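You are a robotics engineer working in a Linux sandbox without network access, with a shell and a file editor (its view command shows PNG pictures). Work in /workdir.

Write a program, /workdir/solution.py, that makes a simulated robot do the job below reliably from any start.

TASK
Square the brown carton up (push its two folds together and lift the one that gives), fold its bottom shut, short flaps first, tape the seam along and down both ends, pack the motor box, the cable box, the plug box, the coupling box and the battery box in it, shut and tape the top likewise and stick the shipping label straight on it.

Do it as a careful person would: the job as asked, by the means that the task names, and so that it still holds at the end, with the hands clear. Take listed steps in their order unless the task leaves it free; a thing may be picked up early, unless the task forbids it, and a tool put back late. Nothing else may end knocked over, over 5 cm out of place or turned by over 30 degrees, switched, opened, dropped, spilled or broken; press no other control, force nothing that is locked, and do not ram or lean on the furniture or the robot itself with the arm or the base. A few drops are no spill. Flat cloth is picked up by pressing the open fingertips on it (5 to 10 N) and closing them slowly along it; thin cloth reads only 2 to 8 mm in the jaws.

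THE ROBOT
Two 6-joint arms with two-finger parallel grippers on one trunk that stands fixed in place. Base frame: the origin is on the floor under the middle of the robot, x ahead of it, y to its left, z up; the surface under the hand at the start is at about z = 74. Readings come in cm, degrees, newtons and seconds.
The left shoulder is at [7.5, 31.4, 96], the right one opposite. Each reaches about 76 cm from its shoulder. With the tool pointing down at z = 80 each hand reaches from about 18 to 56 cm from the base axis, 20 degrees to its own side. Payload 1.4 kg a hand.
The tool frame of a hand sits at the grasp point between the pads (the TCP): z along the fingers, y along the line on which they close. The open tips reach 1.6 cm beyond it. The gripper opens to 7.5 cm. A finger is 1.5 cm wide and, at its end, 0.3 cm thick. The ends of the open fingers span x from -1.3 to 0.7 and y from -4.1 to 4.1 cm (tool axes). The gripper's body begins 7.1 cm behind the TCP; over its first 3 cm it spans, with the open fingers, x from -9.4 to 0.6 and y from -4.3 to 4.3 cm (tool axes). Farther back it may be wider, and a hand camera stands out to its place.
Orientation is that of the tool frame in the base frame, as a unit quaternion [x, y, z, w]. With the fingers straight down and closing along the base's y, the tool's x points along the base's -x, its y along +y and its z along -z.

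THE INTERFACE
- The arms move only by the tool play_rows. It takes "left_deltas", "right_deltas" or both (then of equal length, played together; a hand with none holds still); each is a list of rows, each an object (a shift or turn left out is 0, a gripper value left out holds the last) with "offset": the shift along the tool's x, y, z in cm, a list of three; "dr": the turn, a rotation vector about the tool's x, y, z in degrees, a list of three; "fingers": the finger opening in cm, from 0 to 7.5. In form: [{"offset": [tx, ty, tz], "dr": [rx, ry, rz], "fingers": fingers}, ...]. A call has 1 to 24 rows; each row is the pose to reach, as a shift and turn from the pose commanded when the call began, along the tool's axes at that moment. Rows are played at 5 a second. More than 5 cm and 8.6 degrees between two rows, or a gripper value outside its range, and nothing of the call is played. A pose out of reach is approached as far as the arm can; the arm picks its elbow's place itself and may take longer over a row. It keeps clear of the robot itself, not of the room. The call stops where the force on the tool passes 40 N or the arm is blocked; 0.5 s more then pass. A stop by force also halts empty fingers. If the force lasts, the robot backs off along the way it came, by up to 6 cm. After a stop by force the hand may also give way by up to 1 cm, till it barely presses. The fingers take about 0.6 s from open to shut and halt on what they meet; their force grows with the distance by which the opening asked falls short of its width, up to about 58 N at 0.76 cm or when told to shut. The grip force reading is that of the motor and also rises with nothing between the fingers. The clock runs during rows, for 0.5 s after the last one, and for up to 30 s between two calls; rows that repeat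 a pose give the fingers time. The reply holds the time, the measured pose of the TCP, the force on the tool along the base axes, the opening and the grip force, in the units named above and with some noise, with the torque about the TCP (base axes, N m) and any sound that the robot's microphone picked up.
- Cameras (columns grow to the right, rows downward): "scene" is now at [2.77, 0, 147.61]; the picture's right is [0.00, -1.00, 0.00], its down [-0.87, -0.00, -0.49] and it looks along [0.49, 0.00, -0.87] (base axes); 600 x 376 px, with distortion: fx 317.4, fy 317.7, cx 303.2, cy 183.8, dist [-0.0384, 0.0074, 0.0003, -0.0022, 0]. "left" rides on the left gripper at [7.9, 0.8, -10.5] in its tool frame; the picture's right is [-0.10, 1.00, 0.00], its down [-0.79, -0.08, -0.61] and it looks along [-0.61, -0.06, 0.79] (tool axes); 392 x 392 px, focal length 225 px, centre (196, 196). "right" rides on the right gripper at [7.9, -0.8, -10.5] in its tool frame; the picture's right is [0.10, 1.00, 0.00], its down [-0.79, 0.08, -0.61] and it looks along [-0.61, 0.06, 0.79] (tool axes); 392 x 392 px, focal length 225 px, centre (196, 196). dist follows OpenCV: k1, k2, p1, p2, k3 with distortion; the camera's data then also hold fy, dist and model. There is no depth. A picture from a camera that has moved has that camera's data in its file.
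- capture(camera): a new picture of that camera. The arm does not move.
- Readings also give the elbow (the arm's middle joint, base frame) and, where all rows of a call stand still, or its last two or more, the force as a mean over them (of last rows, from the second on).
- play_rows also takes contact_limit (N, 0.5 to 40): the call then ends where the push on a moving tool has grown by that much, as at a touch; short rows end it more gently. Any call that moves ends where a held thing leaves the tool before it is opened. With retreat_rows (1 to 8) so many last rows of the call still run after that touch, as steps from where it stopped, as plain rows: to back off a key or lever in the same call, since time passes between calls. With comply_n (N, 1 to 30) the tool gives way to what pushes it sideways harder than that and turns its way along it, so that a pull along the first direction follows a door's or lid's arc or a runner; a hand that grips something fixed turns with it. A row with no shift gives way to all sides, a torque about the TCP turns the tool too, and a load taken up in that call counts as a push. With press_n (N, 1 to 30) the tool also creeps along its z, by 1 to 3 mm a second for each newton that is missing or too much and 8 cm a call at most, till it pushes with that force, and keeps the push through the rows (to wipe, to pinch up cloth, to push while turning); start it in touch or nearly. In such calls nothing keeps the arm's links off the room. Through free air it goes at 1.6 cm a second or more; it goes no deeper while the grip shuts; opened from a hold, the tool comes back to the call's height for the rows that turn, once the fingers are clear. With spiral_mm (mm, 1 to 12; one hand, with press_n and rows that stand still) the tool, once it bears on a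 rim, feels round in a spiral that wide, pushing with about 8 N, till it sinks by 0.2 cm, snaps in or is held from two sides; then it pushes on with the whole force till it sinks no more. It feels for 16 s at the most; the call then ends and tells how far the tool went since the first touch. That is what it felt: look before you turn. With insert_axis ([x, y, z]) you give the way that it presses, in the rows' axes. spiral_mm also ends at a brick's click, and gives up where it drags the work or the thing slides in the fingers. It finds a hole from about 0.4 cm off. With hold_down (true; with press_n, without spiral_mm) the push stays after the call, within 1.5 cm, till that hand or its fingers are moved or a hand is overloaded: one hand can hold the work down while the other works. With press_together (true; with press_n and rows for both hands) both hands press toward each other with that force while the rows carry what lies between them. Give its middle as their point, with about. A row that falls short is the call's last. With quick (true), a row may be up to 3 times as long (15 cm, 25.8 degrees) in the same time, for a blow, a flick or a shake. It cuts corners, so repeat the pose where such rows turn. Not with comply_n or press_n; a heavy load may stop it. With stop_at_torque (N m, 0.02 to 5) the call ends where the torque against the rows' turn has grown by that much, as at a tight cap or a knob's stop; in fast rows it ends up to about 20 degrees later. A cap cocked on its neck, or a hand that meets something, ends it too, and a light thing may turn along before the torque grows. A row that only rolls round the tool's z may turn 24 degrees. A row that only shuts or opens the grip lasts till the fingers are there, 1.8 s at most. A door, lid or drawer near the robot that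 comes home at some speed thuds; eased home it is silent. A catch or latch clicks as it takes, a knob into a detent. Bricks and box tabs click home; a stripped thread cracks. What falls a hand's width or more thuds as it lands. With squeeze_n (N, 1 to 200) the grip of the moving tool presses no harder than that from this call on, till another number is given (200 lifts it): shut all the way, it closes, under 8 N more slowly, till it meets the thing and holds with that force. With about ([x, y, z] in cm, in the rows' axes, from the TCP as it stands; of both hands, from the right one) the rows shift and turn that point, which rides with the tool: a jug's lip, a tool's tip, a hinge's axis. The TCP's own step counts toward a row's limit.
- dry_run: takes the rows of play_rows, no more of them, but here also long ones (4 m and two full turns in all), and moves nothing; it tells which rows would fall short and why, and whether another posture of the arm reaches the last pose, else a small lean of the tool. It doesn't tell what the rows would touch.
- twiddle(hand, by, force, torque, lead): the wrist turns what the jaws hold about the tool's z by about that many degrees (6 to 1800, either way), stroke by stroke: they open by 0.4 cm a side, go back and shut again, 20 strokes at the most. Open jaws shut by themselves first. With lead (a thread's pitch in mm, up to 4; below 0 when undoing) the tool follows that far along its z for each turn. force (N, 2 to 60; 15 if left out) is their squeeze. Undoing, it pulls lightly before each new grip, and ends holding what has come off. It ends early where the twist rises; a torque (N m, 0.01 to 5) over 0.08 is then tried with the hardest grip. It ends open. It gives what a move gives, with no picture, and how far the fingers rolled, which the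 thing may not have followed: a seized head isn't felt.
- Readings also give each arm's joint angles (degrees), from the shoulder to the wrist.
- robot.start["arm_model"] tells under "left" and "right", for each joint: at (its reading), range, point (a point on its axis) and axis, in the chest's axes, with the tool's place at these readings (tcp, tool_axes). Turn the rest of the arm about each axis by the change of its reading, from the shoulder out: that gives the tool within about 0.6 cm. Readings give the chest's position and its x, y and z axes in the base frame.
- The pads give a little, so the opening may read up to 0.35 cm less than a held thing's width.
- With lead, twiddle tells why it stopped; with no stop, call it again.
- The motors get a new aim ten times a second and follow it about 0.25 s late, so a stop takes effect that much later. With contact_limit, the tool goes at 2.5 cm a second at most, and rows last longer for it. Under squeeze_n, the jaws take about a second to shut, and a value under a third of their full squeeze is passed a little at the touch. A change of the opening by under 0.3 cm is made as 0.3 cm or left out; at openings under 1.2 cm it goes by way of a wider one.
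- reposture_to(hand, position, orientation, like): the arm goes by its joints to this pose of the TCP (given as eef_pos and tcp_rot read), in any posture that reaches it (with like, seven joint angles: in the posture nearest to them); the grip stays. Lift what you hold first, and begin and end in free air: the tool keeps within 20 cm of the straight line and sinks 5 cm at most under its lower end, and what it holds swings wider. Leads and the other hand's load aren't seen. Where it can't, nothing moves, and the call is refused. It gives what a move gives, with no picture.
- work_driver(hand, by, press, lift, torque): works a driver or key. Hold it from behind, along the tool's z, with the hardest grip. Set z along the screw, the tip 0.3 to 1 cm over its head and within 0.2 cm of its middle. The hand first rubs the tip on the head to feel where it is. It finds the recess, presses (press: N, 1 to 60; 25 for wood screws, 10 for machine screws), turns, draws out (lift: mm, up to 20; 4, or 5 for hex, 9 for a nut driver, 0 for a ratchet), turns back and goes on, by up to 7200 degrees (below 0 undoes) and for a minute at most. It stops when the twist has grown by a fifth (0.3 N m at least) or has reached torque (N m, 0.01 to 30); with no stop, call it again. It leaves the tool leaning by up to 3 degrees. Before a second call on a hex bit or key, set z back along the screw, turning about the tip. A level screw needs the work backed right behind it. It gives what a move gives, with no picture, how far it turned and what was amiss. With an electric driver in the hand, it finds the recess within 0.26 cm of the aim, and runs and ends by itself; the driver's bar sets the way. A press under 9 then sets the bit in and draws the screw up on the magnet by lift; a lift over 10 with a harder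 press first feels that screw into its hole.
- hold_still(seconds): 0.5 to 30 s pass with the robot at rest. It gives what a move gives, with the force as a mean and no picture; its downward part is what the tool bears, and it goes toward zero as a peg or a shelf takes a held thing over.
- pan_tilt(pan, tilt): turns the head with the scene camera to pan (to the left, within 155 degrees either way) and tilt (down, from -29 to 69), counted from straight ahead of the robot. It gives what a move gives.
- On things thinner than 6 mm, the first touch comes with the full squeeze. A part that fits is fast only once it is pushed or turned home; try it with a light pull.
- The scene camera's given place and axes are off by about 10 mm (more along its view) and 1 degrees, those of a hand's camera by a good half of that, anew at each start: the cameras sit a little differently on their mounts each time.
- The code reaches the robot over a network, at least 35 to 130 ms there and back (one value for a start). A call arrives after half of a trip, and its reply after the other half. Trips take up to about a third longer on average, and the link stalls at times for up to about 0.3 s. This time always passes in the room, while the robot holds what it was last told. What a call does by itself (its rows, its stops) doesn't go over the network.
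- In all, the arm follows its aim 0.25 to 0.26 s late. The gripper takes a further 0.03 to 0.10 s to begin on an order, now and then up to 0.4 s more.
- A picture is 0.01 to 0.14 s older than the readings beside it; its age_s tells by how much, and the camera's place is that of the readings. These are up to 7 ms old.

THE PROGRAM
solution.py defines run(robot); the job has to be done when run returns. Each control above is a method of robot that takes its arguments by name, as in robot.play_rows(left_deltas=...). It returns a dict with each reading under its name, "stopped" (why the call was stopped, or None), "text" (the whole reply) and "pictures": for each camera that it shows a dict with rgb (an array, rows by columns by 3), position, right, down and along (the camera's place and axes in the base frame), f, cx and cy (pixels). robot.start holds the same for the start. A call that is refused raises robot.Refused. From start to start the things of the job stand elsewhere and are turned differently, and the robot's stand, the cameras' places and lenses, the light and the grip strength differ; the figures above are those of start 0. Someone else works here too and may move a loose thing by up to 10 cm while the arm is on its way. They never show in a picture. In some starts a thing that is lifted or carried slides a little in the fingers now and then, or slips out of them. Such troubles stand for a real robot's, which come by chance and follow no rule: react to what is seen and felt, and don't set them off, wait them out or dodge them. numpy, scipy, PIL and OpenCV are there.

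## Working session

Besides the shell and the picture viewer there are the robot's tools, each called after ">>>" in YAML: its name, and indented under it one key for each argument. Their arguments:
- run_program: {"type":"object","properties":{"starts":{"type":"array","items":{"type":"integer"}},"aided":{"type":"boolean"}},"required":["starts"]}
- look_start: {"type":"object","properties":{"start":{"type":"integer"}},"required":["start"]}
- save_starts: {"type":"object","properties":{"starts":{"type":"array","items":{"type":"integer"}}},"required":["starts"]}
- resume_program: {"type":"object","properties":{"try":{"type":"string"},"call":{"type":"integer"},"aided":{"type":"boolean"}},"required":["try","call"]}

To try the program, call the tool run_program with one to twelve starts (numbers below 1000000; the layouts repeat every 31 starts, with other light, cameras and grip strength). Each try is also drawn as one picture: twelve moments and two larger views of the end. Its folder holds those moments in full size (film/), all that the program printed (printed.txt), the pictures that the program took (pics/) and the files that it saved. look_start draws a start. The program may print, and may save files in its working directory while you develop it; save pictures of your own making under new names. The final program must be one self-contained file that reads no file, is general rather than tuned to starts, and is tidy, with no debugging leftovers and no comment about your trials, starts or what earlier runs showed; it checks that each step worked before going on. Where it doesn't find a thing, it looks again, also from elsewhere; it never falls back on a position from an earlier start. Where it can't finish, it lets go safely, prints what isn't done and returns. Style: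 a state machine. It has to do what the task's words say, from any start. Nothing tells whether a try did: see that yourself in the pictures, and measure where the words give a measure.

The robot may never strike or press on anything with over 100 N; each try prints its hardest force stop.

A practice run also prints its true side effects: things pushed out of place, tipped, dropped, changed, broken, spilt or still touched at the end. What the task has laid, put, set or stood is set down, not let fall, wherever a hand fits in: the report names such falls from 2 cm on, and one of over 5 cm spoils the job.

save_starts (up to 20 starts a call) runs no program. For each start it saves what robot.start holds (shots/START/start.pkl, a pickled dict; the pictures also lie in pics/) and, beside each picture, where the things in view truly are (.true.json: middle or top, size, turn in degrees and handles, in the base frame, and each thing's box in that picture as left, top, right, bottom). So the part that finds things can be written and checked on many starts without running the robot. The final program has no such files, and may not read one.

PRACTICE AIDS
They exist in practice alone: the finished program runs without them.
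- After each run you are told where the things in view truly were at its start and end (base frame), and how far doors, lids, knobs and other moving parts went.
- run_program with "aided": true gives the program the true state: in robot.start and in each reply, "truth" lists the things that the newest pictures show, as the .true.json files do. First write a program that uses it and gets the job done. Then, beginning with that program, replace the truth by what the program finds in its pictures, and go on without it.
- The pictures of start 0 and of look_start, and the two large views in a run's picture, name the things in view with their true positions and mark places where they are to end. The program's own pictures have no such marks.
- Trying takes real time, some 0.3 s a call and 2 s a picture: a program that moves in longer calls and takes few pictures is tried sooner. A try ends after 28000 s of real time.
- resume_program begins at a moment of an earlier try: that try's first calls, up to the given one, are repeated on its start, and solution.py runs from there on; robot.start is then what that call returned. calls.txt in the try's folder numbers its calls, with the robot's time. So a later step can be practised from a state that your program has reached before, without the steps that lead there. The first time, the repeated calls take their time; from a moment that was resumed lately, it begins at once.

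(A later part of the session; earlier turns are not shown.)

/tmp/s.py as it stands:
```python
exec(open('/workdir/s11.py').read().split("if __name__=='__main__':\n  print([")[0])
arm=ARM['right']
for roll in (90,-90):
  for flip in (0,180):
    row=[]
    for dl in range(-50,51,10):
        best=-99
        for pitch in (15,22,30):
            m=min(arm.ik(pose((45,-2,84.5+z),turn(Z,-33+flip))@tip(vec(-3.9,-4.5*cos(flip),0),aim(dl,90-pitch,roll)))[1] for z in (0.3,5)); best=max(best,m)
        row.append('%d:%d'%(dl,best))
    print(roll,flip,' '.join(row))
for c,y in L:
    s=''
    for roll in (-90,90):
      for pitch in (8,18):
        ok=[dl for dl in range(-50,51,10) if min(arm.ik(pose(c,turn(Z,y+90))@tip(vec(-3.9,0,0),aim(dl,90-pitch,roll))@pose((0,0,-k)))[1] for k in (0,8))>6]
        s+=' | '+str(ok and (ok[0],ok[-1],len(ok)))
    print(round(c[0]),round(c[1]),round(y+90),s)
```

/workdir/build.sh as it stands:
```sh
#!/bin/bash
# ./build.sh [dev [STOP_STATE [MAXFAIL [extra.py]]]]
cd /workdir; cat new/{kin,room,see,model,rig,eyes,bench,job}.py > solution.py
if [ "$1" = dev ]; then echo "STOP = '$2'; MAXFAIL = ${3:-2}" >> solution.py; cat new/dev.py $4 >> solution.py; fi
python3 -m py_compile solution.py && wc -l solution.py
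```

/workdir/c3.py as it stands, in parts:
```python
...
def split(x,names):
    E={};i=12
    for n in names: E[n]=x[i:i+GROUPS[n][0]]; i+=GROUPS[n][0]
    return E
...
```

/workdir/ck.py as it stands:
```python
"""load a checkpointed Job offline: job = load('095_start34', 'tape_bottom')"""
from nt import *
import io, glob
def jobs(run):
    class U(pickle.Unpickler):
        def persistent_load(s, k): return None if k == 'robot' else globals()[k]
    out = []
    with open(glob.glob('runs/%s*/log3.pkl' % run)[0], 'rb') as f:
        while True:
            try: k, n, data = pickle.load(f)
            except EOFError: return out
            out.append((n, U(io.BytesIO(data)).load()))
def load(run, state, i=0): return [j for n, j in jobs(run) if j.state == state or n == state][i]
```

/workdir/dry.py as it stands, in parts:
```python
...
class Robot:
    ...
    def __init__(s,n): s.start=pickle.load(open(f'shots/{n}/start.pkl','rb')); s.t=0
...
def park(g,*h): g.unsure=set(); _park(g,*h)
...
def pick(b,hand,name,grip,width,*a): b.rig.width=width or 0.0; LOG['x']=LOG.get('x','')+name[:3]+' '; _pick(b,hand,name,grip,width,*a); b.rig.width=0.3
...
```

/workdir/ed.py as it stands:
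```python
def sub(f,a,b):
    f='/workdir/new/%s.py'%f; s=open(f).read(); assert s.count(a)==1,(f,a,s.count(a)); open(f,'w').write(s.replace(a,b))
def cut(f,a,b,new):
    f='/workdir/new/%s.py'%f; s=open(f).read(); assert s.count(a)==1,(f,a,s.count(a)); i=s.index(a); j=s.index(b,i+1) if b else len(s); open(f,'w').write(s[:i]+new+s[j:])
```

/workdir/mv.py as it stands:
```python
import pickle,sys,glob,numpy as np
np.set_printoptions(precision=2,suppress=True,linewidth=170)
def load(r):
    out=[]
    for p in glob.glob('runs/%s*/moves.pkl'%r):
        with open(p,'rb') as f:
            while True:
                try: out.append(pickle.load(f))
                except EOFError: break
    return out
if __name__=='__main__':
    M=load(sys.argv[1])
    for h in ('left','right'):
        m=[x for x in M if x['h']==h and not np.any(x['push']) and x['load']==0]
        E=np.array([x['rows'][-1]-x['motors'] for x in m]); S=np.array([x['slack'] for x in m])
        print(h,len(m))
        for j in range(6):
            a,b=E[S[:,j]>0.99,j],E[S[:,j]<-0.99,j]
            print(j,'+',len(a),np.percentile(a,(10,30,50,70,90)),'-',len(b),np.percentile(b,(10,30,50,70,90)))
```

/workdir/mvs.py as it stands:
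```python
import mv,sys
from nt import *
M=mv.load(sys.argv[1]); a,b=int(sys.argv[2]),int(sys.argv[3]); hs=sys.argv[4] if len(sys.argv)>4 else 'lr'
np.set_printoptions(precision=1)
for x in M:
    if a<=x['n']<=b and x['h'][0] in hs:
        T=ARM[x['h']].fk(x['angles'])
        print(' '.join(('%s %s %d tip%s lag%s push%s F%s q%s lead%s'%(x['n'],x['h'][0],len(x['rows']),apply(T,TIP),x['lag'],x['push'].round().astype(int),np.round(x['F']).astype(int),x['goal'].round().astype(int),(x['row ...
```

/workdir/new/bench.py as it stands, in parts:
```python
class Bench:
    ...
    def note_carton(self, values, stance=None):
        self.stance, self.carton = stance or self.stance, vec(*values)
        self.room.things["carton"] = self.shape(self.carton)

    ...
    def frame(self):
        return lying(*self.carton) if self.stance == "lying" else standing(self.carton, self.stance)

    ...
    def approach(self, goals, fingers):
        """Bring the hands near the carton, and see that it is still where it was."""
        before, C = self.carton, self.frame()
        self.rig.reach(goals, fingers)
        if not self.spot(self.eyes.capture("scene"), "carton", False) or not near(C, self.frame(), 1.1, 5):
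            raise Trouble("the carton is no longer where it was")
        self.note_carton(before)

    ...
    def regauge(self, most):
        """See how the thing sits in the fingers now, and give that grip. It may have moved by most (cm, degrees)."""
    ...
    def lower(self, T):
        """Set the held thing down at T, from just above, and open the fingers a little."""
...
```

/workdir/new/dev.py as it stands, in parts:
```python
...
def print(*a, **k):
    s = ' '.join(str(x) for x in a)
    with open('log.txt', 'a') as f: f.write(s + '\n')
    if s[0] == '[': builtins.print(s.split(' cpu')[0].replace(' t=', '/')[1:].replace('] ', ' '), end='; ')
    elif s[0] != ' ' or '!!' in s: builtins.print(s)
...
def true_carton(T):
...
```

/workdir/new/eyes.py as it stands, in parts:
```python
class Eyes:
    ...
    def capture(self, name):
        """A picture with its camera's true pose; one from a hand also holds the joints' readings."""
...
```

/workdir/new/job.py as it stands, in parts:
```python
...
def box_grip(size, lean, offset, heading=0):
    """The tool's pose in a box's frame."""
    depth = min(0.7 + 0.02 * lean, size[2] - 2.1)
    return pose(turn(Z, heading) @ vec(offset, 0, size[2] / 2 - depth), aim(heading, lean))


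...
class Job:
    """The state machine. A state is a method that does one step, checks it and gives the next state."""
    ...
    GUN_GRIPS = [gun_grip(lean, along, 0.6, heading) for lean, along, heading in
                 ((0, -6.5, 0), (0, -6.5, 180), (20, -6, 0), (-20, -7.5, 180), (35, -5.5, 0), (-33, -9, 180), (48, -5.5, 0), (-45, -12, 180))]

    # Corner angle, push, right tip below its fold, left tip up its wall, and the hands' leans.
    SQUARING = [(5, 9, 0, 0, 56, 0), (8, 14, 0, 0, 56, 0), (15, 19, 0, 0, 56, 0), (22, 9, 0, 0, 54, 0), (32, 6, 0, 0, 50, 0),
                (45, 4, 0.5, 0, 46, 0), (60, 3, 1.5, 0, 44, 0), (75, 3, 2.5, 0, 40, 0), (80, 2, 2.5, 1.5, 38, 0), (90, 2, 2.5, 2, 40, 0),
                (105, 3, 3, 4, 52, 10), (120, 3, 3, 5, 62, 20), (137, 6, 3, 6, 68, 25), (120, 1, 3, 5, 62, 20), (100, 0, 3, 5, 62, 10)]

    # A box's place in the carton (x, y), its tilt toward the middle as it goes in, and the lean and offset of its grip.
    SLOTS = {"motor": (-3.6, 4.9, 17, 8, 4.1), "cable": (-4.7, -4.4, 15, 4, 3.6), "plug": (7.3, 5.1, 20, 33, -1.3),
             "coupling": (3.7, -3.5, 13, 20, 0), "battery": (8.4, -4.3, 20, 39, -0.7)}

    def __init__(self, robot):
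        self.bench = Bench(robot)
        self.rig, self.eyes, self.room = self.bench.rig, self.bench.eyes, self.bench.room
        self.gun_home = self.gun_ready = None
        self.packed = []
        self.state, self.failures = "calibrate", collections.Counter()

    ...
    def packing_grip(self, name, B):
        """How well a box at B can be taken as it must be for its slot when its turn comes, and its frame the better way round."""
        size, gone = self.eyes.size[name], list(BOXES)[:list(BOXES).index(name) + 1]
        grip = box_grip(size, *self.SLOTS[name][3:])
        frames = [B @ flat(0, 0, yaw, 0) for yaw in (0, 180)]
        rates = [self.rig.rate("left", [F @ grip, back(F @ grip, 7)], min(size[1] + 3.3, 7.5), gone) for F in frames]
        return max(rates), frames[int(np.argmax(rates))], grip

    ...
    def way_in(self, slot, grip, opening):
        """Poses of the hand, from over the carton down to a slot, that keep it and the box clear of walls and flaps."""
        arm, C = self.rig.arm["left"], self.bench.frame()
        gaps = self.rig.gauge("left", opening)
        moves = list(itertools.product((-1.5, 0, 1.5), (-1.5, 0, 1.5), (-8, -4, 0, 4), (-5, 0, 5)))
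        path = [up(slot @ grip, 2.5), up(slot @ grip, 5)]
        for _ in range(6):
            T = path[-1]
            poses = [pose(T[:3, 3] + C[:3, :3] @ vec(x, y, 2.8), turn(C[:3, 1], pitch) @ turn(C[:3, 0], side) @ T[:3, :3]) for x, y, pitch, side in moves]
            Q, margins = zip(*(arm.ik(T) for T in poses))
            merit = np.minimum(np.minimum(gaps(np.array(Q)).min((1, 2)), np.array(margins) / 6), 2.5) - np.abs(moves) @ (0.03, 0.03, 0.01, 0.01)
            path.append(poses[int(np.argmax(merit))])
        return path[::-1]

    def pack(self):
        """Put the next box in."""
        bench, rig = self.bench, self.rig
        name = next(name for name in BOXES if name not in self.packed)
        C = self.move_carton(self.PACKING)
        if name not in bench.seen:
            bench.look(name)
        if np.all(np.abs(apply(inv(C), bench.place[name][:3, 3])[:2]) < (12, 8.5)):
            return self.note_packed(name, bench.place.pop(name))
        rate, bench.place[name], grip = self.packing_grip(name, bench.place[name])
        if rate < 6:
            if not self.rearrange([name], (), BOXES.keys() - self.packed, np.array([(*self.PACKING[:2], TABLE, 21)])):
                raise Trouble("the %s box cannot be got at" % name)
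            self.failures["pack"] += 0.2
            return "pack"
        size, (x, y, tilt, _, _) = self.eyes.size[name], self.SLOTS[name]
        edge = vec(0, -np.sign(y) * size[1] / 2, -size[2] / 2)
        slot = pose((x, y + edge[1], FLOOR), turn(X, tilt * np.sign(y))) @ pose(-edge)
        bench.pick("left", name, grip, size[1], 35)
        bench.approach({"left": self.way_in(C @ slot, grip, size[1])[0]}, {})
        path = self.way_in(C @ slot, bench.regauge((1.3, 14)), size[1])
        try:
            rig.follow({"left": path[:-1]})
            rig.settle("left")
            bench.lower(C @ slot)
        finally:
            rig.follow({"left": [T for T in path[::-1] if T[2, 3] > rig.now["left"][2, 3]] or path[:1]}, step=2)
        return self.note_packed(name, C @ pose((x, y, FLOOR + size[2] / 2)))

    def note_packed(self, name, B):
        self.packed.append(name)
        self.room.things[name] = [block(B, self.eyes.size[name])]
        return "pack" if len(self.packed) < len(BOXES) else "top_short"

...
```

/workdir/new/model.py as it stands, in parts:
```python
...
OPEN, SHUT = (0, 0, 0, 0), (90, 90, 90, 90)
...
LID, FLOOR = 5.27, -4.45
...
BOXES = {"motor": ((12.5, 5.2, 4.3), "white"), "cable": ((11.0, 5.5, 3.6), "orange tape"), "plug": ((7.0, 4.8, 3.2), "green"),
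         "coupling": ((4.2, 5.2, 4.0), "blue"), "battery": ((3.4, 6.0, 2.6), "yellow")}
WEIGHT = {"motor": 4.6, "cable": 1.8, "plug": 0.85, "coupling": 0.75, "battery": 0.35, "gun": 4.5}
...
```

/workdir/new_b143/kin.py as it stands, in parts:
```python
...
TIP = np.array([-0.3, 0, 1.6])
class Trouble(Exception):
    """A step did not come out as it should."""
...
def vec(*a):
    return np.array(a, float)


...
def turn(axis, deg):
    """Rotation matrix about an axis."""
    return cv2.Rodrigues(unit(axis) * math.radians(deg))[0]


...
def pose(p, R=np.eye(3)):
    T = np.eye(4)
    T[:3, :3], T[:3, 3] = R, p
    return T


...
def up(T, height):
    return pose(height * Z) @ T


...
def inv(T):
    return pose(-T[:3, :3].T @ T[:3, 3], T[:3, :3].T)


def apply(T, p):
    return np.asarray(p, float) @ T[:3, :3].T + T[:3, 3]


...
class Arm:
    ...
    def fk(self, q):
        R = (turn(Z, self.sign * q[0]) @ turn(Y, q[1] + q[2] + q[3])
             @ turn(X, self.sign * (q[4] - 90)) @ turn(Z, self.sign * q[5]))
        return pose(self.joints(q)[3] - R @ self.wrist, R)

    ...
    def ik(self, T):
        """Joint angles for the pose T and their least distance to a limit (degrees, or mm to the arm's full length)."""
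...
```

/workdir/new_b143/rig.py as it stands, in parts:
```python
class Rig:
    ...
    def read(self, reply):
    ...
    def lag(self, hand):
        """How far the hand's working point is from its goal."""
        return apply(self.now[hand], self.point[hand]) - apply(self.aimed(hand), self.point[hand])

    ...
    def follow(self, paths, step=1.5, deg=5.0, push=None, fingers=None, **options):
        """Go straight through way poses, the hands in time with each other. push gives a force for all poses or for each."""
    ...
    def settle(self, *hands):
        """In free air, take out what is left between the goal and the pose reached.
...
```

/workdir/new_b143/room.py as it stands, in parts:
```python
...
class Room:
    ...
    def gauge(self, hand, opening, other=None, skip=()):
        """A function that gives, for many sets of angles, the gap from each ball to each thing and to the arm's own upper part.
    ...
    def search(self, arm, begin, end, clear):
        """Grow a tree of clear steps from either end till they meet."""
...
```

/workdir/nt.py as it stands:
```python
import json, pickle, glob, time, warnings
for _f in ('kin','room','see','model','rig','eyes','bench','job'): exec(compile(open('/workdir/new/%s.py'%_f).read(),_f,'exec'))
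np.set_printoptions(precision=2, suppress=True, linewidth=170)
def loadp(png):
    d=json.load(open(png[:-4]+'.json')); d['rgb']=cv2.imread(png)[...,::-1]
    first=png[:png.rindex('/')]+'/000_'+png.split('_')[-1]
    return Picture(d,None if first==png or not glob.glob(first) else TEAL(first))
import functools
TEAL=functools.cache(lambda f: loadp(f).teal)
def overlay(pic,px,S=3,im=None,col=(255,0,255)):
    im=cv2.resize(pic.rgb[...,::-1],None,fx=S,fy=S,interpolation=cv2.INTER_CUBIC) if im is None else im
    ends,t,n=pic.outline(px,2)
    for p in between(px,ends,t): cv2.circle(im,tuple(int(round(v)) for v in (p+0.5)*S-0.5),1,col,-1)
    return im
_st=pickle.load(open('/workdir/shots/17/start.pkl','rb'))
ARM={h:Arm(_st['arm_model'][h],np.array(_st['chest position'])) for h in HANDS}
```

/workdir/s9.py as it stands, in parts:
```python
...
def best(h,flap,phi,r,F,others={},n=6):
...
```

View /workdir/runs/149_start138/film.png

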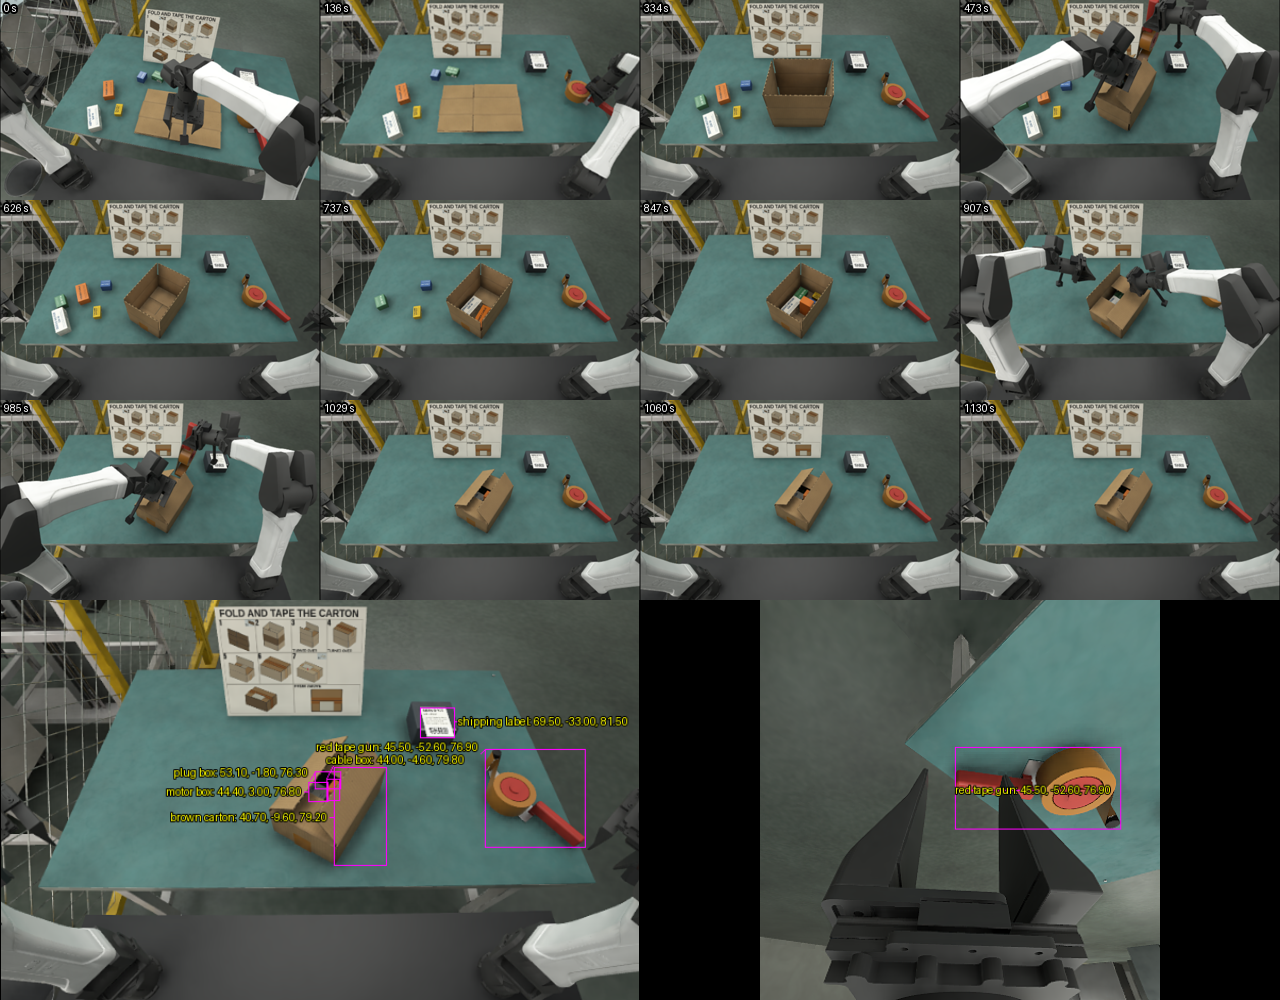

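```bash
cd /workdir && python3 mvs.py 149_start138 403 444 l | cut -c1-130; python3 - <<'E'
import cv2,numpy as np
d='/workdir/runs/149_start138/pics/'
import glob,os
fs=[f for f in sorted(glob.glob(d+'*.png')) if 415<int(os.path.basename(f)[:3])<490]
print([os.path.basename(f) for f in fs])
ims=[]
for f in fs[:12]:
    im=cv2.imread(f)
    im=cv2.resize(im[90:260,220:390],(392,392),interpolation=cv2.INTER_CUBIC) if 'scene' in f else im
    cv2.putText(im,os.path.basename(f),(5,20),0,0.6,(0,255,255),2); ims.append(im)
while len(ims)<12: ims.append(ims[0]*0)
cv2.imwrite('/workdir/view/a.png',np.vstack([np.hstack(ims[i:i+4]) for i in (0,4,8)]))
E
```

```text
403 l 20 tip[23.8 51.2 93.7] lag[0.1 0.2 0. ] push[0 0 0] F[4 4 3] q[-50 0 110 60 90 0] lead[-1 -1 1 -1 -1 -1]
405 l 13 tip[53.2 28.5 81.8] lag[0. -0.1 -0. ] push[0 0 0] F[-9 2 0] q[2 39 85 35 94 10] lead[0 1 -1 -1 1 1]
407 l 3 tip[54.7 29.2 77.7] lag[-0.3 -0. -0.3] push[0 0 0] F[-10 -1 1] q[1 47 82 31 92 6] lead[0 1 -1 -1 -1 -1]
408 l 2 tip[55.3 29.2 78. ] lag[0.3 0. -0. ] push[0 0 0] F[-9 -1 1] q[1 47 82 31 92 6] lead[0 1 -1 -1 -1 -1]
409 l 2 tip[54.9 29.3 77.7] lag[-0.1 0.1 -0.3] push[0 0 0] F[2 -2 2] q[1 47 82 31 92 6] lead[0 1 0 1 1 0]
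410 l 2 tip[54.5 29.3 77.5] lag[-0.5 0.1 -0.5] push[0 0 0] F[-2 0 2] q[1 47 82 31 92 6] lead[0 1 0 1 1 1]
411 l 4 tip[56.1 29.3 74.3] lag[-0.2 -0. -0.1] push[0 0 0] F[-10 -1 1] q[1 53 79 28 92 6] lead[-1 2 -2 -1 1 0]
412 l 6 tip[56.6 29.3 74.4] lag[0.3 -0. 0.1] push[0 0 0] F[-11 -1 2] q[1 53 79 28 92 6] lead[-1 2 -1 0 1 0]
413 l 6 tip[55.6 29.4 79.2] lag[0. 0.1 -0.2] push[0 0 0] F[5 0 -3] q[1 47 79 35 92 6] lead[0 -2 0 1 1 0]
414 l 15 tip[45.1 -5.2 98.5] lag[0. -0. 0.] push[0 0 0] F[-11 9 -7] q[40 42 46 64 85 7] lead[0 1 -1 0 -1 -1]
417 l 15 tip[42.6 -5.4 81.3] lag[-0.3 0.2 -0.5] push[0 0 0] F[8 -6 -2] q[40 44 80 31 81 11] lead[0 -2 1 -2 1 1]
418 l 2 tip[43. -5.7 81.7] lag[0.1 -0.1 -0. ] push[0 0 0] F[8 -5 -2] q[40 44 80 31 81 11] lead[0 -2 1 -1 1 0]
419 l 4 tip[42.9 -5.9 79.5] lag[0. -0.2 1.5] push[0 0 0] F[2 0 9] q[40 48 83 25 81 11] lead[0 3 1 -3 0 0]
420 l 2 tip[44.1 -6.7 79.3] lag[1.1 -1.1 1.3] push[0 0 0] F[2 2 8] q[40 48 83 25 81 11] lead[0 3 2 -1 -1 0]
421 l 2 tip[44.7 -7.2 78.9] lag[1.8 -1.6 0.9] push[0 0 0] F[2 0 6] q[40 48 83 25 81 11] lead[0 3 2 4 -2 0]
422 l 3 tip[43.6 -6.5 76.2] lag[0.7 -0.8 -0.6] push[0 0 0] F[1 0 6] q[40 49 83 23 81 11] lead[0 1 2 1 -1 1]
423 l 1 tip[43.6 -6.5 76.2] lag[0.7 -0.9 -0.5] push[0 0 -1] F[5 -3 5] q[40 49 83 23 81 11] lead[0 2 2 2 -1 0]
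424 l 3 tip[43.4 -6.4 76. ] lag[0.5 -0.8 -0.8] push[0 0 -1] F[3 -1 4] q[40 49 83 23 81 11] lead[0 2 1 2 -1 0]
425 l 16 tip[45.5 -5.3 98.2] lag[0.4 0. -0.4] push[0 0 0] F[5 -2 0] q[38 42 45 64 80 9] lead[0 -2 1 -1 0 0]
427 l 21 tip[23.8 51.3 93.8] lag[0.1 0.2 0.1] push[0 0 0] F[6 3 3] q[-50 0 110 60 90 0] lead[-1 -1 1 -1 1 -1]
429 l 23 tip[38.3 34.7 80.1] lag[0.1 0.2 -0.1] push[0 0 0] F[1 2 2] q[-23 27 114 48 52 -104] lead[1 1 1 -1 -1 -1]
431 l 3 tip[38.8 32.5 77.4] lag[-0. 0.1 0. ] push[0 0 0] F[0 2 2] q[-19 31 116 39 51 -100] lead[1 1 1 -1 -1 1]
432 l 4 tip[39.3 30.1 74.4] lag[-0. 0.1 -0.1] push[0 0 0] F[0 2 2] q[-14 34 119 29 51 -94] lead[1 1 1 -1 -1 1]
433 l 6 tip[39.4 30.1 74.3] lag[0.1 0.1 -0.1] push[0 0 0] F[0 2 3] q[-14 34 119 29 51 -94] lead[1 1 1 -1 -1 1]
434 l 6 tip[39.3 31.3 79. ] lag[0.2 0. -0. ] push[0 0 0] F[-1 -2 -3] q[-17 28 116 41 51 -97] lead[-1 -1 -1 1 -1 -1]
435 l 19 tip[45.5 -6.5 98.3] lag[0.1 -0.1 0. ] push[0 0 0] F[-10 8 -5] q[35 37 58 51 71 16] lead[0 1 -1 1 -1 1]
438 l 14 tip[45.9 -8.7 81.4] lag[-0. -0. 0.] push[0 0 0] F[1 1 2] q[39 45 86 12 77 15] lead[0 1 1 -2 1 1]
439 l 4 tip[47. -9.6 79.7] lag[1.1 -1. 2.1] push[0 0 0] F[0 1 6] q[39 49 87 6 77 15] lead[0 3 1 0 0 0]
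440 l 3 tip[47.6 -10.1 79.3] lag[1.7 -1.4 2.9] push[0 0 0] F[-2 1 7] q[39 51 88 4 77 15] lead[0 3 1 2 0 0]
441 l 1 tip[47.6 -10.2 79.3] lag[1.7 -1.5 2.9] push[0 0 -1] F[-4 3 9] q[39 51 88 4 77 15] lead[0 4 2 3 0 0]
442 l 3 tip[46.1 -8.8 76.2] lag[0.2 -0.2 -0.2] push[0 0 -1] F[1 1 3] q[39 51 88 4 77 15] lead[0 2 1 1 0 0]
443 l 16 tip[45.5 -6.7 98.3] lag[0.2 -0.1 0.2] push[0 0 0] F[-6 1 -3] q[34 37 61 47 65 17] lead[0 0 -1 1 -1 0]
['420_scene.png', '422_left.png', '429_scene.png', '430_left.png', '439_scene.png', '441_left.png', '450_scene.png', '451_left.png', '463_scene.png', '465_left.png', '471_scene.png', '472_left.png', '481_scene.png', '483_scene.png']
```

View /workdir/view/a.png

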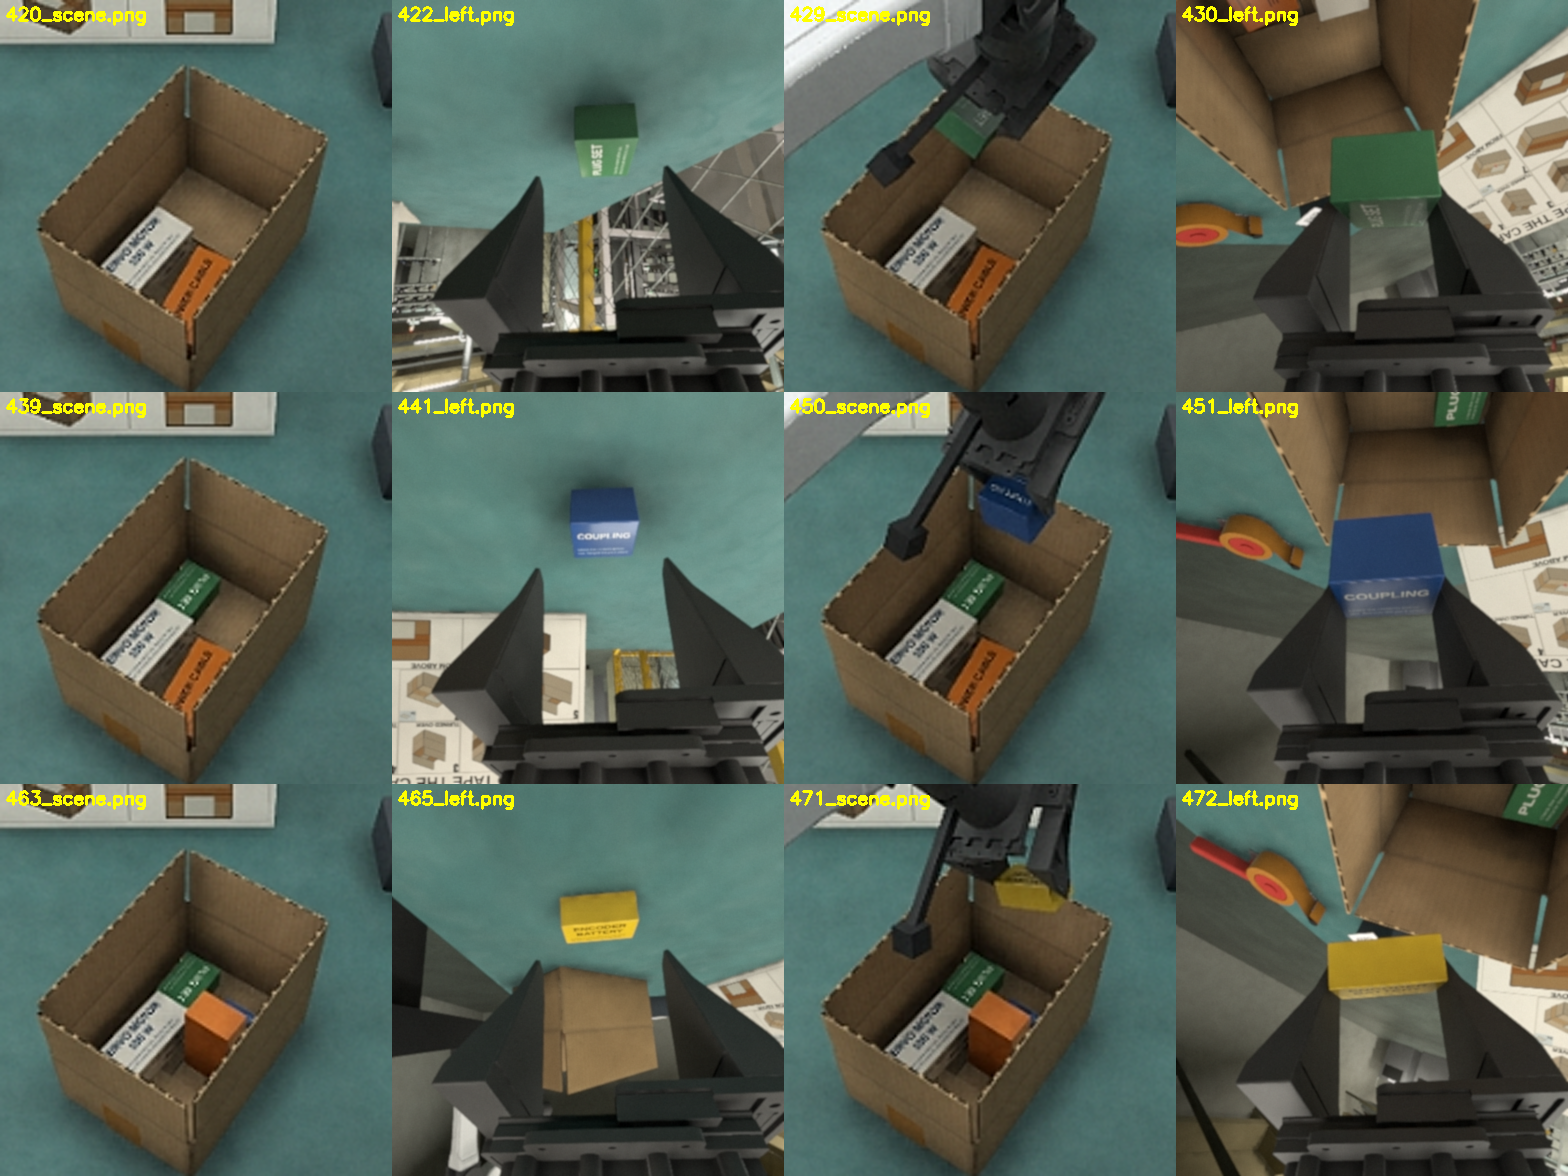

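```bash
cd /workdir && cat > st_.py <<'E'
import mv,sys,glob,re
from ck import *
np.set_printoptions(precision=1)
W={v:k for k,v in WEIGHT.items()}
R=turn(Z,-34)
rows={k:[] for k in BOXES}
for d in sorted(glob.glob('runs/1[34]*')):
    try: L=open(d+'/log.txt').read()
    except: continue
    m=re.search(r'\[(\d+) t=\d+\] pack.*\[(\d+) t=\d+\] top_short',L,re.S)
    if not m: continue
    a,b=int(m[1]),int(m[2]); best={}
    for x in mv.load(d[5:]):
        if a<x['n']<=b and x['load']>0 and x['h']=='left':
            p=apply(ARM['left'].fk(x['goal']),TIP)
            if p[2]<79 and p[1]<12:
                l=R.T@x['lag']; k=W[x['load']]
                if k not in best or l[2]>best[k][2]: best[k]=l
    for k,l in best.items():
        rows[k].append(l[2])
        if l[2]>0.75: print(d[5:],k,l)
for k,v in rows.items(): print(k,len(v),np.sort(v)[::-1][:14], np.median(v))
j=load('149_start138',402); b=j.bench; b.note_carton((*j.PACKING,90,*OPEN)); C=b.frame()
for name,xs in (('motor',(-4.6,-3.6,-2.6)),('cable',(-5.7,-4.7,-3.7)),('plug',(6.3,7.3,7.8)),('coupling',(1.7,2.4,3,3.7,4.5,5.3,6)),('battery',(7,7.7,8.4,9))):
    size,(x,y,tilt,lean,off)=j.eyes.size[name],j.SLOTS[name]; grip=box_grip(size,lean,off)
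    for x in xs:
        edge = vec(0, -np.sign(y) * size[1] / 2, -size[2] / 2)
        slot = pose((x, y + edge[1], FLOOR), turn(X, tilt * np.sign(y))) @ pose(-edge)
        g=j.rig.gauge('left',size[1],list(BOXES))
        out=[]
        for z in (0,2.5,5):
            q,m=j.rig.arm['left'].ik(up(C@slot,z)@grip); out.append((round(g(q[None])[...,1:].min(),1),round(m)))
        print(name,x,out)
E
python3 st_.py | sed 's/np.float64//g'; sed -n 1,75p new/room.py
```

```text
130_start42 coupling [-0.1  0.2  1.2]
133_start31 cable [-0.9 -0.5  1.3]
133_start31 coupling [-0.2 -0.   1.3]
133_start49 battery [ 0.2 -0.3  1. ]
136_start36 cable [-0.7 -0.1  1.2]
136_start36 coupling [-0.  -0.2  1.2]
136_start36 battery [ 1.  -0.2  1.9]
136_start37 coupling [ 0.9 -0.3  1.6]
136_start43 coupling [0.1 0.  1.3]
136_start43 battery [ 2.2 -0.   2.7]
138_start62 cable [-0.8 -0.5  1.5]
138_start62 coupling [ 0.  -0.4  1.4]
138_start63 battery [ 0.2 -0.1  0.9]
138_start64 cable [-0.4 -0.2  1.4]
138_start70 coupling [-0.2 -0.1  1.4]
143_start71 coupling [ 1.  -0.2  1.5]
143_start72 battery [ 0.4 -0.1  0.8]
143_start74 coupling [ 2.1 -0.1  1.2]
143_start74 battery [ 1.6 -0.   1.9]
143_start76 coupling [-0.  -0.4  1.5]
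143_start79 cable [-0.5 -0.3  1.6]
143_start80 cable [-0.2 -0.3  0.8]
143_start80 coupling [-0.2 -0.2  1.2]
146_start101 coupling [-0.1 -0.2  1.2]
146_start98 coupling [ 0.1 -0.   1.4]
146_start98 battery [ 1.6 -0.2  1.9]
149_start109 coupling [-0.5 -0.2  1.3]
149_start124 coupling [-0.1 -0.4  1.6]
149_start124 battery [ 1.3 -0.5  1.5]
149_start127 coupling [ 2.  -0.3  1.3]
149_start127 battery [ 2.2 -0.4  3.2]
149_start138 coupling [ 0.2 -0.2  1.5]
149_start138 battery [ 2.2 -0.2  2.9]
149_start142 cable [-0.4 -0.1  1. ]
149_start142 coupling [ 1.1 -0.4  1.4]
motor 44 [0.3 0.2 0.2 0.2 0.2 0.2 0.2 0.1 0.1 0.1 0.  0.  0.  0. ] -0.03085390190677373
cable 44 [1.6 1.5 1.4 1.3 1.2 1.  0.8 0.7 0.6 0.6 0.5 0.5 0.5 0.5] 0.2860145878839404
plug 44 [0.4 0.3 0.3 0.3 0.3 0.3 0.3 0.3 0.3 0.2 0.2 0.2 0.2 0.2] 0.18329212062285904
coupling 44 [1.6 1.6 1.5 1.5 1.5 1.4 1.4 1.4 1.4 1.3 1.3 1.3 1.3 1.2] 0.14011983345349677
battery 44 [3.2 2.9 2.7 1.9 1.9 1.9 1.5 1.  0.9 0.8 0.7 0.7 0.6 0.3] 0.15197117300154162
motor -4.6 [((-1.0), 38), ((-1.0), 34), ((-0.7), 30)]
motor -3.6 [((0.0), 36), ((0.0), 32), ((0.2), 27)]
motor -2.6 [((0.1), 33), ((1.0), 29), ((1.0), 24)]
cable -5.7 [((-1.9), 40), ((-1.9), 36), ((-1.3), 31)]
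cable -4.7 [((-0.9), 37), ((-0.9), 33), ((-0.6), 29)]
cable -3.7 [((-0.3), 35), ((0.1), 31), ((0.3), 26)]
plug 6.3 [((0.7), 67), ((0.9), 67), ((0.9), 67)]
plug 7.3 [((0.7), 67), ((0.9), 67), ((0.9), 67)]
plug 7.8 [((0.7), 66), ((0.9), 67), ((0.9), 67)]
coupling 1.7 [((-0.6), 62), ((-0.6), 58), ((-0.6), 53)]
coupling 2.4 [((0.1), 61), ((0.1), 56), ((0.1), 52)]
coupling 3 [((0.7), 59), ((0.7), 55), ((0.7), 51)]
coupling 3.7 [((1.4), 58), ((1.4), 54), ((1.4), 50)]
coupling 4.5 [((1.1), 56), ((1.1), 52), ((1.2), 48)]
coupling 5.3 [((0.3), 54), ((0.3), 50), ((0.4), 46)]
coupling 6 [((-0.4), 48), ((-0.4), 44), ((-0.2), 40)]
battery 7 [((0.8), 70), ((1.2), 73), ((1.2), 75)]
battery 7.7 [((0.8), 69), ((1.2), 72), ((1.2), 75)]
battery 8.4 [((0.8), 68), ((1.2), 71), ((1.2), 74)]
battery 9 [((0.8), 67), ((1.0), 70), ((1.1), 73)]


def block(T, size):
    """A box in space, as the pose of its middle and half its size."""
    return T, np.asarray(size, float) / 2


def distances(points, blocks):
    """The distance from each point to each block, below 0 inside."""
    T = np.array([T for T, _ in blocks])
    axes, middles = T[:, :3, :3].transpose(2, 1, 0), np.einsum("bi,bij->jb", T[:, :3, 3], T[:, :3, :3])
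    p = np.reshape(points, (-1, 3))
    x, y, z = (np.abs(p @ axes[i] - middles[i]) - np.array([half[i] for _, half in blocks]) for i in range(3))
    outside = np.sqrt(np.maximum(x, 0) ** 2 + np.maximum(y, 0) ** 2 + np.maximum(z, 0) ** 2)
    return (outside + np.minimum(np.maximum(np.maximum(x, y), z), 0)).reshape(*np.shape(points)[:-1], -1)


def leeway(balls, blocks):
    """The least gap between balls (x, y, z, radius) and blocks."""
    return (distances(balls[:, :3], blocks) - balls[:, 3:]).min()


def placed(T, balls, swell=0.0):
    return np.column_stack([apply(T, balls[:, :3]), balls[:, 3] + swell])


def hand_balls(opening):
    """Balls (x, y, z, radius; tool axes) that cover the fingers, the gripper's body and the camera."""
    w = opening / 2
    fingers = [(-0.3, w + 0.1, 1.1, 0.55), (-0.6, w + 0.3, -0.2, 0.9), (-1.5, w + 0.4, -2.2, 1.4), (-3.0, w + 0.2, -4.9, 2.2),
               (-1.7, 2.0, -9.1, 2.7), (-7.1, 2.0, -9.1, 2.7)]
    return np.array([(x, s * y, z, r) for x, y, z, r in fingers for s in (1, -1)]
                    + [(-4.4, 0, -12.5, 3.3), (-4.4, 0, -16.6, 3.8), (3.2, 0, -12.3, 1.8), (8.1, 0, -11.2, 2.7)])


class Room:
    """What the arms must keep clear of, as blocks, and ways around it."""
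    LINKS = [(0, 0.45, 4.5), (0, 0.7, 4.5), (0, 0.95, 5.5), (1, 0.2, 6.0), (1, 0.45, 5.0), (1, 0.7, 4.5), (1, 1.0, 4.5), (2, 0.5, 3.5),
             (3, 0.5, 3.3), (3, 1.0, 3.7)]
    WEIGHT = vec(1, 1, 0.8, 0.45, 0.4, 0.25)
    MARGIN = 4.0

    def __init__(self, arms):
        self.arm = arms
        self.things = {"table": [block(pose((60, 0, TABLE - 10)), (200, 240, 20))],
                       "trunk": [block(pose((4, 0, 86)), (26, 86, 6)), block(pose((2, 0, 79)), (22, 86, 10)), block(pose((-5, 0, 120)), (10, 10, 70))]}
        self.held = {h: np.zeros((0, 4)) for h in HANDS}
        self.random = np.random.default_rng(0)

    def balls(self, hand, Q, opening):
        points, tcp, R = self.arm[hand].frames(np.atleast_2d(Q))
        own = np.vstack([hand_balls(opening), self.held[hand]])
        links = np.stack([points[:, i] * (1 - t) + points[:, i + 1] * t for i, t, _ in self.LINKS], 1)
        return (np.concatenate([tcp[:, None] + np.einsum("nij,sj->nsi", R, own[:, :3]), links], 1),
                np.concatenate([own[:, 3], [r for _, _, r in self.LINKS]]))

    def blocks(self, skip=()):
        return [b for name, parts in self.things.items() if name not in skip for b in parts]

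    def gauge(self, hand, opening, other=None, skip=()):
        """A function that gives, for many sets of angles, the gap from each ball to each thing and to the arm's own upper part.

        other holds the balls of the other arm."""
        blocks, links = self.blocks(skip), len(self.LINKS)

        def gaps(Q):
            centres, radii = self.balls(hand, Q, opening)
            upper = np.concatenate([centres[:, -links:2 - links], np.tile(self.arm[hand].base, (len(centres), 1, 1))], 1)
            own = np.linalg.norm(centres[:, :, None] - upper[:, None], axis=-1).min(-1, keepdims=True) - 7.5
            own[:, -links:] = 99
            d = np.concatenate([distances(centres, blocks), own], -1)
            if other is not None:
                apart = np.linalg.norm(centres[:, :, None] - other[0][:, None], axis=-1) - other[1]
                d = np.concatenate([d, apart.min(-1, keepdims=True)], -1)
            return d - radii[:, None]
```

```bash
cd /workdir && cat > st_.py <<'E'
import mv,sys,glob,re
from nt import *
np.set_printoptions(precision=1)
W={v:k for k,v in WEIGHT.items()}
R=turn(Z,-34)
for d,k in (('133_start31','cable'),('138_start62','cable'),('143_start79','cable'),('149_start142','cable'),('149_start127','coupling'),('149_start127','battery'),('146_start101','coupling')):
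    L=open('runs/'+d+'/log.txt').read()
    m=re.search(r'\[(\d+) t=\d+\] pack.*\[(\d+) t=\d+\] top_short',L,re.S)
    a,b=int(m[1]),int(m[2]); s=''
    for x in mv.load(d):
        if a<x['n']<=b and x['load']==WEIGHT[k] and x['h']=='left':
            p=apply(ARM['left'].fk(x['goal']),TIP)
            if p[2]<83 and p[1]<12: s+=' z%.1f%s F%.0f'%(p[2],R.T@x['lag'],x['F'][2])
    print(d,k,' '.join(s.split()), re.findall('held %s (.*)'%k,L[m.start():])[-1])
E
python3 st_.py; grep -n "def held" -A22 new/eyes.py
```

```text
133_start31 cable z81.9[-0.4 -0. -0.3] F-1 z81.9[ 0.1 -0.2 -0. ] F-2 z78.1[-0.9 -0.5 1.3] F4 z78.1[ 0.6 -0.3 -0.8] F-0 z78.1[ 0.9 -0.2 -0.8] F-3 z78.1[ 0.8 -0.2 -0.7] F-5 z76.9[ 0.6 -0.2 -0. ] F2 [-0.  -0.   0.3] [ 0.3  1.8 -0.4] q0.71
138_start62 cable z82.0[-0.4 -0.1 0. ] F-2 z82.0[-0. -0.2 -0. ] F-3 z78.2[-0.8 -0.5 1.5] F6 z78.2[ 0.9 -0.2 -0.7] F3 z78.2[ 1.3 -0. -0.6] F-5 z78.2[ 1.1 0.1 -0.5] F-5 z77.0[ 0.5 0.1 -0.2] F3 [-0.1 -0.   0.3] [-0.1  2.6 -0.6] q0.71
143_start79 cable z81.9[ 0. -0.3 0.2] F-2 z81.9[ 0.1 -0.1 -0.3] F-2 z81.9[-0. -0.2 -0.2] F-3 z78.1[-0.5 -0.3 1.6] F6 z78.1[ 0.7 -0.2 -0.9] F2 z78.1[ 0.7 -0.1 -1. ] F-3 z78.1[ 0.7 -0. -0.7] F-6 z76.9[ 0.5 -0.1 0.1] F4 [-0.1  0.2  0.2] [0.2 1.3 0.1] q0.84
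149_start142 cable z82.2[-0.5 0. 0.1] F-3 z82.2[ 0.2 -0. -0.2] F-1 z82.2[ 0.3 -0. -0.2] F-5 z82.2[ 0.4 -0. 0.3] F-4 z78.4[-0.4 -0.1 1. ] F4 z78.4[ 0.6 -0.2 -0.4] F2 z78.4[ 0.5 -0.1 -0.5] F-2 z78.4[ 0.3 -0.1 -0.5] F-3 z77.2[ 0.4 -0.1 0.2] F4 [-0.2 -0.   0.3] [-0.2  1.3  0.6] q0.77
149_start127 coupling z81.9[-0.1 0.2 -0.1] F2 z78.1[-0.1 0.1 1. ] F7 z78.1[0.1 0. 0.7] F9 z78.1[ 0.4 -0. 0.6] F8 z78.1[ 0.7 -0.1 0.4] F8 z76.9[ 2. -0.3 1.3] F8 [ 0.2  0.  -0.1] [ 0.1  0.3 -0.8] q0.85
149_start127 battery z81.9[-0.4 -0.1 -0.4] F4 z81.9[ 0.3 -0.2 0.1] F2 z81.9[ 0.3 -0.2 0.1] F1 z81.9[ 0.2 -0.2 0.1] F1 z78.1[ 1.6 -0.4 2.3] F6 z76.9[ 2.2 -0.4 3.2] F9 [-0.1  0.   0. ] [-0.1  2.   0.1] q0.56
146_start101 coupling z81.7[-0.1 -0.2 -0.1] F2 z77.9[-0.1 -0.2 1.2] F7 z77.9[ 1.4 -0.2 0.8] F6 z77.9[ 1.8 -0.2 0.5] F5 z77.9[ 1.7 -0.2 0.4] F6 z76.7[ 0.6 -0.1 -0.7] F1 [-0.1 -0.  -0.2] [-0.2 -0.5  0.1] q0.80
215:    def held(self, hand, name, grip):
216-        """The tool's pose in the frame of the box or gun that it holds, which may have slid or turned between the pads.
217-
218-        The gun's tilt shows only to the head, which sees it edge on."""
219-        pic = self.capture(hand)
220-
221-        def refit(grip, sight, shape, angles, spread, reaches):
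222-            guesses = [(0, 0, 0, 0, angle, 0) for angle in angles]
223-            score, values = match(sight, lambda v: shape(pic.hand @ nudge(v) @ inv(grip)), guesses, spread, reaches)
224-            return grip @ inv(nudge(values)) if score > 0.3 else grip
225-        close = (30, 20, 12, 8, 5, 3, 3)
226-        if name in BOXES:
227-            sight = (pic, BOXES[name][1] + " white", "table brown")
228-            return refit(grip, sight, lambda T: [block(T, self.size[name])], (0, -8, 8), (0.6, 0.15, 0.4, 0.7, 5, 0.7), close)
229-        grip = refit(grip, (pic, "orange tape yellow", "not orange tape yellow red"), tape_roll, [0], (0.6, 0.15, 0.4, 0.7, 1, 0.7), close)
230-        sight = (self.capture("scene"), "red orange tape brown", "table grey dark")
231-        return refit(grip, sight, bright_parts, (0, -5, 5), (0.15, 0.15, 0.7, 1, 4, 1), (7, 5, 4, 3, 2, 2))
```

```bash
cd /workdir && cp -r new new_b149 && cat > e_.py <<'E'
from ed import *
cut('job',"    # A box's place in the carton (x, y)","    def __init__(self, robot):",'''    # A box's place in the carton (x, y), how far beyond it and how tilted toward the middle it goes in, and the lean and offset of its grip.
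    SLOTS = {"motor": (-3.6, 4.9, 0, 17, 8, 4.1), "cable": (-4.4, -4.4, 0, 15, 2, 3.6), "plug": (7.3, 5.1, 0, 20, 33, -1.3),
             "coupling": (2.7, -3.5, 2.6, 13, 20, 0), "battery": (8.4, -4.3, 0, 20, 39, -0.7)}

''')
sub('job','*self.SLOTS[name][3:])','*self.SLOTS[name][4:])')
cut('job','        size, (x, y, tilt, _, _) = self.eyes.size','    def note_packed(','''        size, (x, y, beyond, tilt, _, _) = self.eyes.size[name], self.SLOTS[name]
        edge = vec(0, -np.sign(y) * size[1] / 2, -size[2] / 2)
        slot = C @ pose((x, y + edge[1], FLOOR), turn(X, tilt * np.sign(y))) @ pose(-edge)
        entry = pose(beyond * C[:3, 0]) @ slot
        bench.pick("left", name, grip, size[1], 35)
        bench.approach({"left": self.way_in(entry, grip, size[1])[0]}, {})
        grip = bench.regauge((1.3, 14))
        path = self.way_in(entry, grip, size[1])
        try:
            rig.follow({"left": path})
            if not any(self.sinks(pose(farther * C[:3, 0]) @ entry @ grip) for farther in (0, 0.9, -0.7)):
                raise Trouble("the %s box catches on its way down" % name)
            bench.lower(slot)
            rig.follow({"left": [up(slot @ grip, 2.5)]})
        finally:
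            rig.follow({"left": [T for T in path[::-1] if T[2, 3] > rig.now["left"][2, 3]] or path[:1]}, step=2)
        return self.note_packed(name, C @ pose((x, y, FLOOR + size[2] / 2)))

    def sinks(self, T):
        """Whether the left hand comes down freely to just above T. If not, it goes up again."""
        rig = self.rig
        rig.follow({"left": [up(T, 5)]})
        rig.settle("left")
        rig.follow({"left": [up(T, 1.2)]}, step=1)
        if rig.lag("left")[2] < 0.85:
            return True
        rig.follow({"left": [up(T, 5)]})
        return False

''')
sub('job','path = [up(slot @ grip, 2.5), up(slot @ grip, 5)]','path = [up(slot @ grip, 5)]')
sub('job','from over the carton down to a slot, that','from over the carton down to near a slot, that')
E
python3 e_.py; cat > exp/t3.py <<'E'
def patch(job):
    np_ = Job.note_packed; sk = Job.sinks
    def note(s, name, B):
        s.rig.park(); s.eyes.capture('scene'); T = s.rig.robot.truth; F = true_carton(T)[0]; C = s.bench.frame()
        F = C if F is None else pose(F[:3, 3], F[:3, :3] if F[:3, 0] @ C[:3, 0] > 0 else F[:3, :3] @ turn(Z, 180))
        print('\nP', ' '.join('%s%s' % (n[:3], apply(inv(F), vec(*T[n + ' box']['centre']))) for n in BOXES if n + ' box' in T and n in s.packed + [name]))
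        return np_(s, name, B)
    def sinks(s, T):
        r = sk(s, T); print('S', r, s.bench.frame()[:3, :3].T @ s.rig.lag('left')); return r
    Job.note_packed = note; Job.sinks = sinks
E
./build.sh dev top_long 3 "exp/t3.py"
```

```text
2229 solution.py
```

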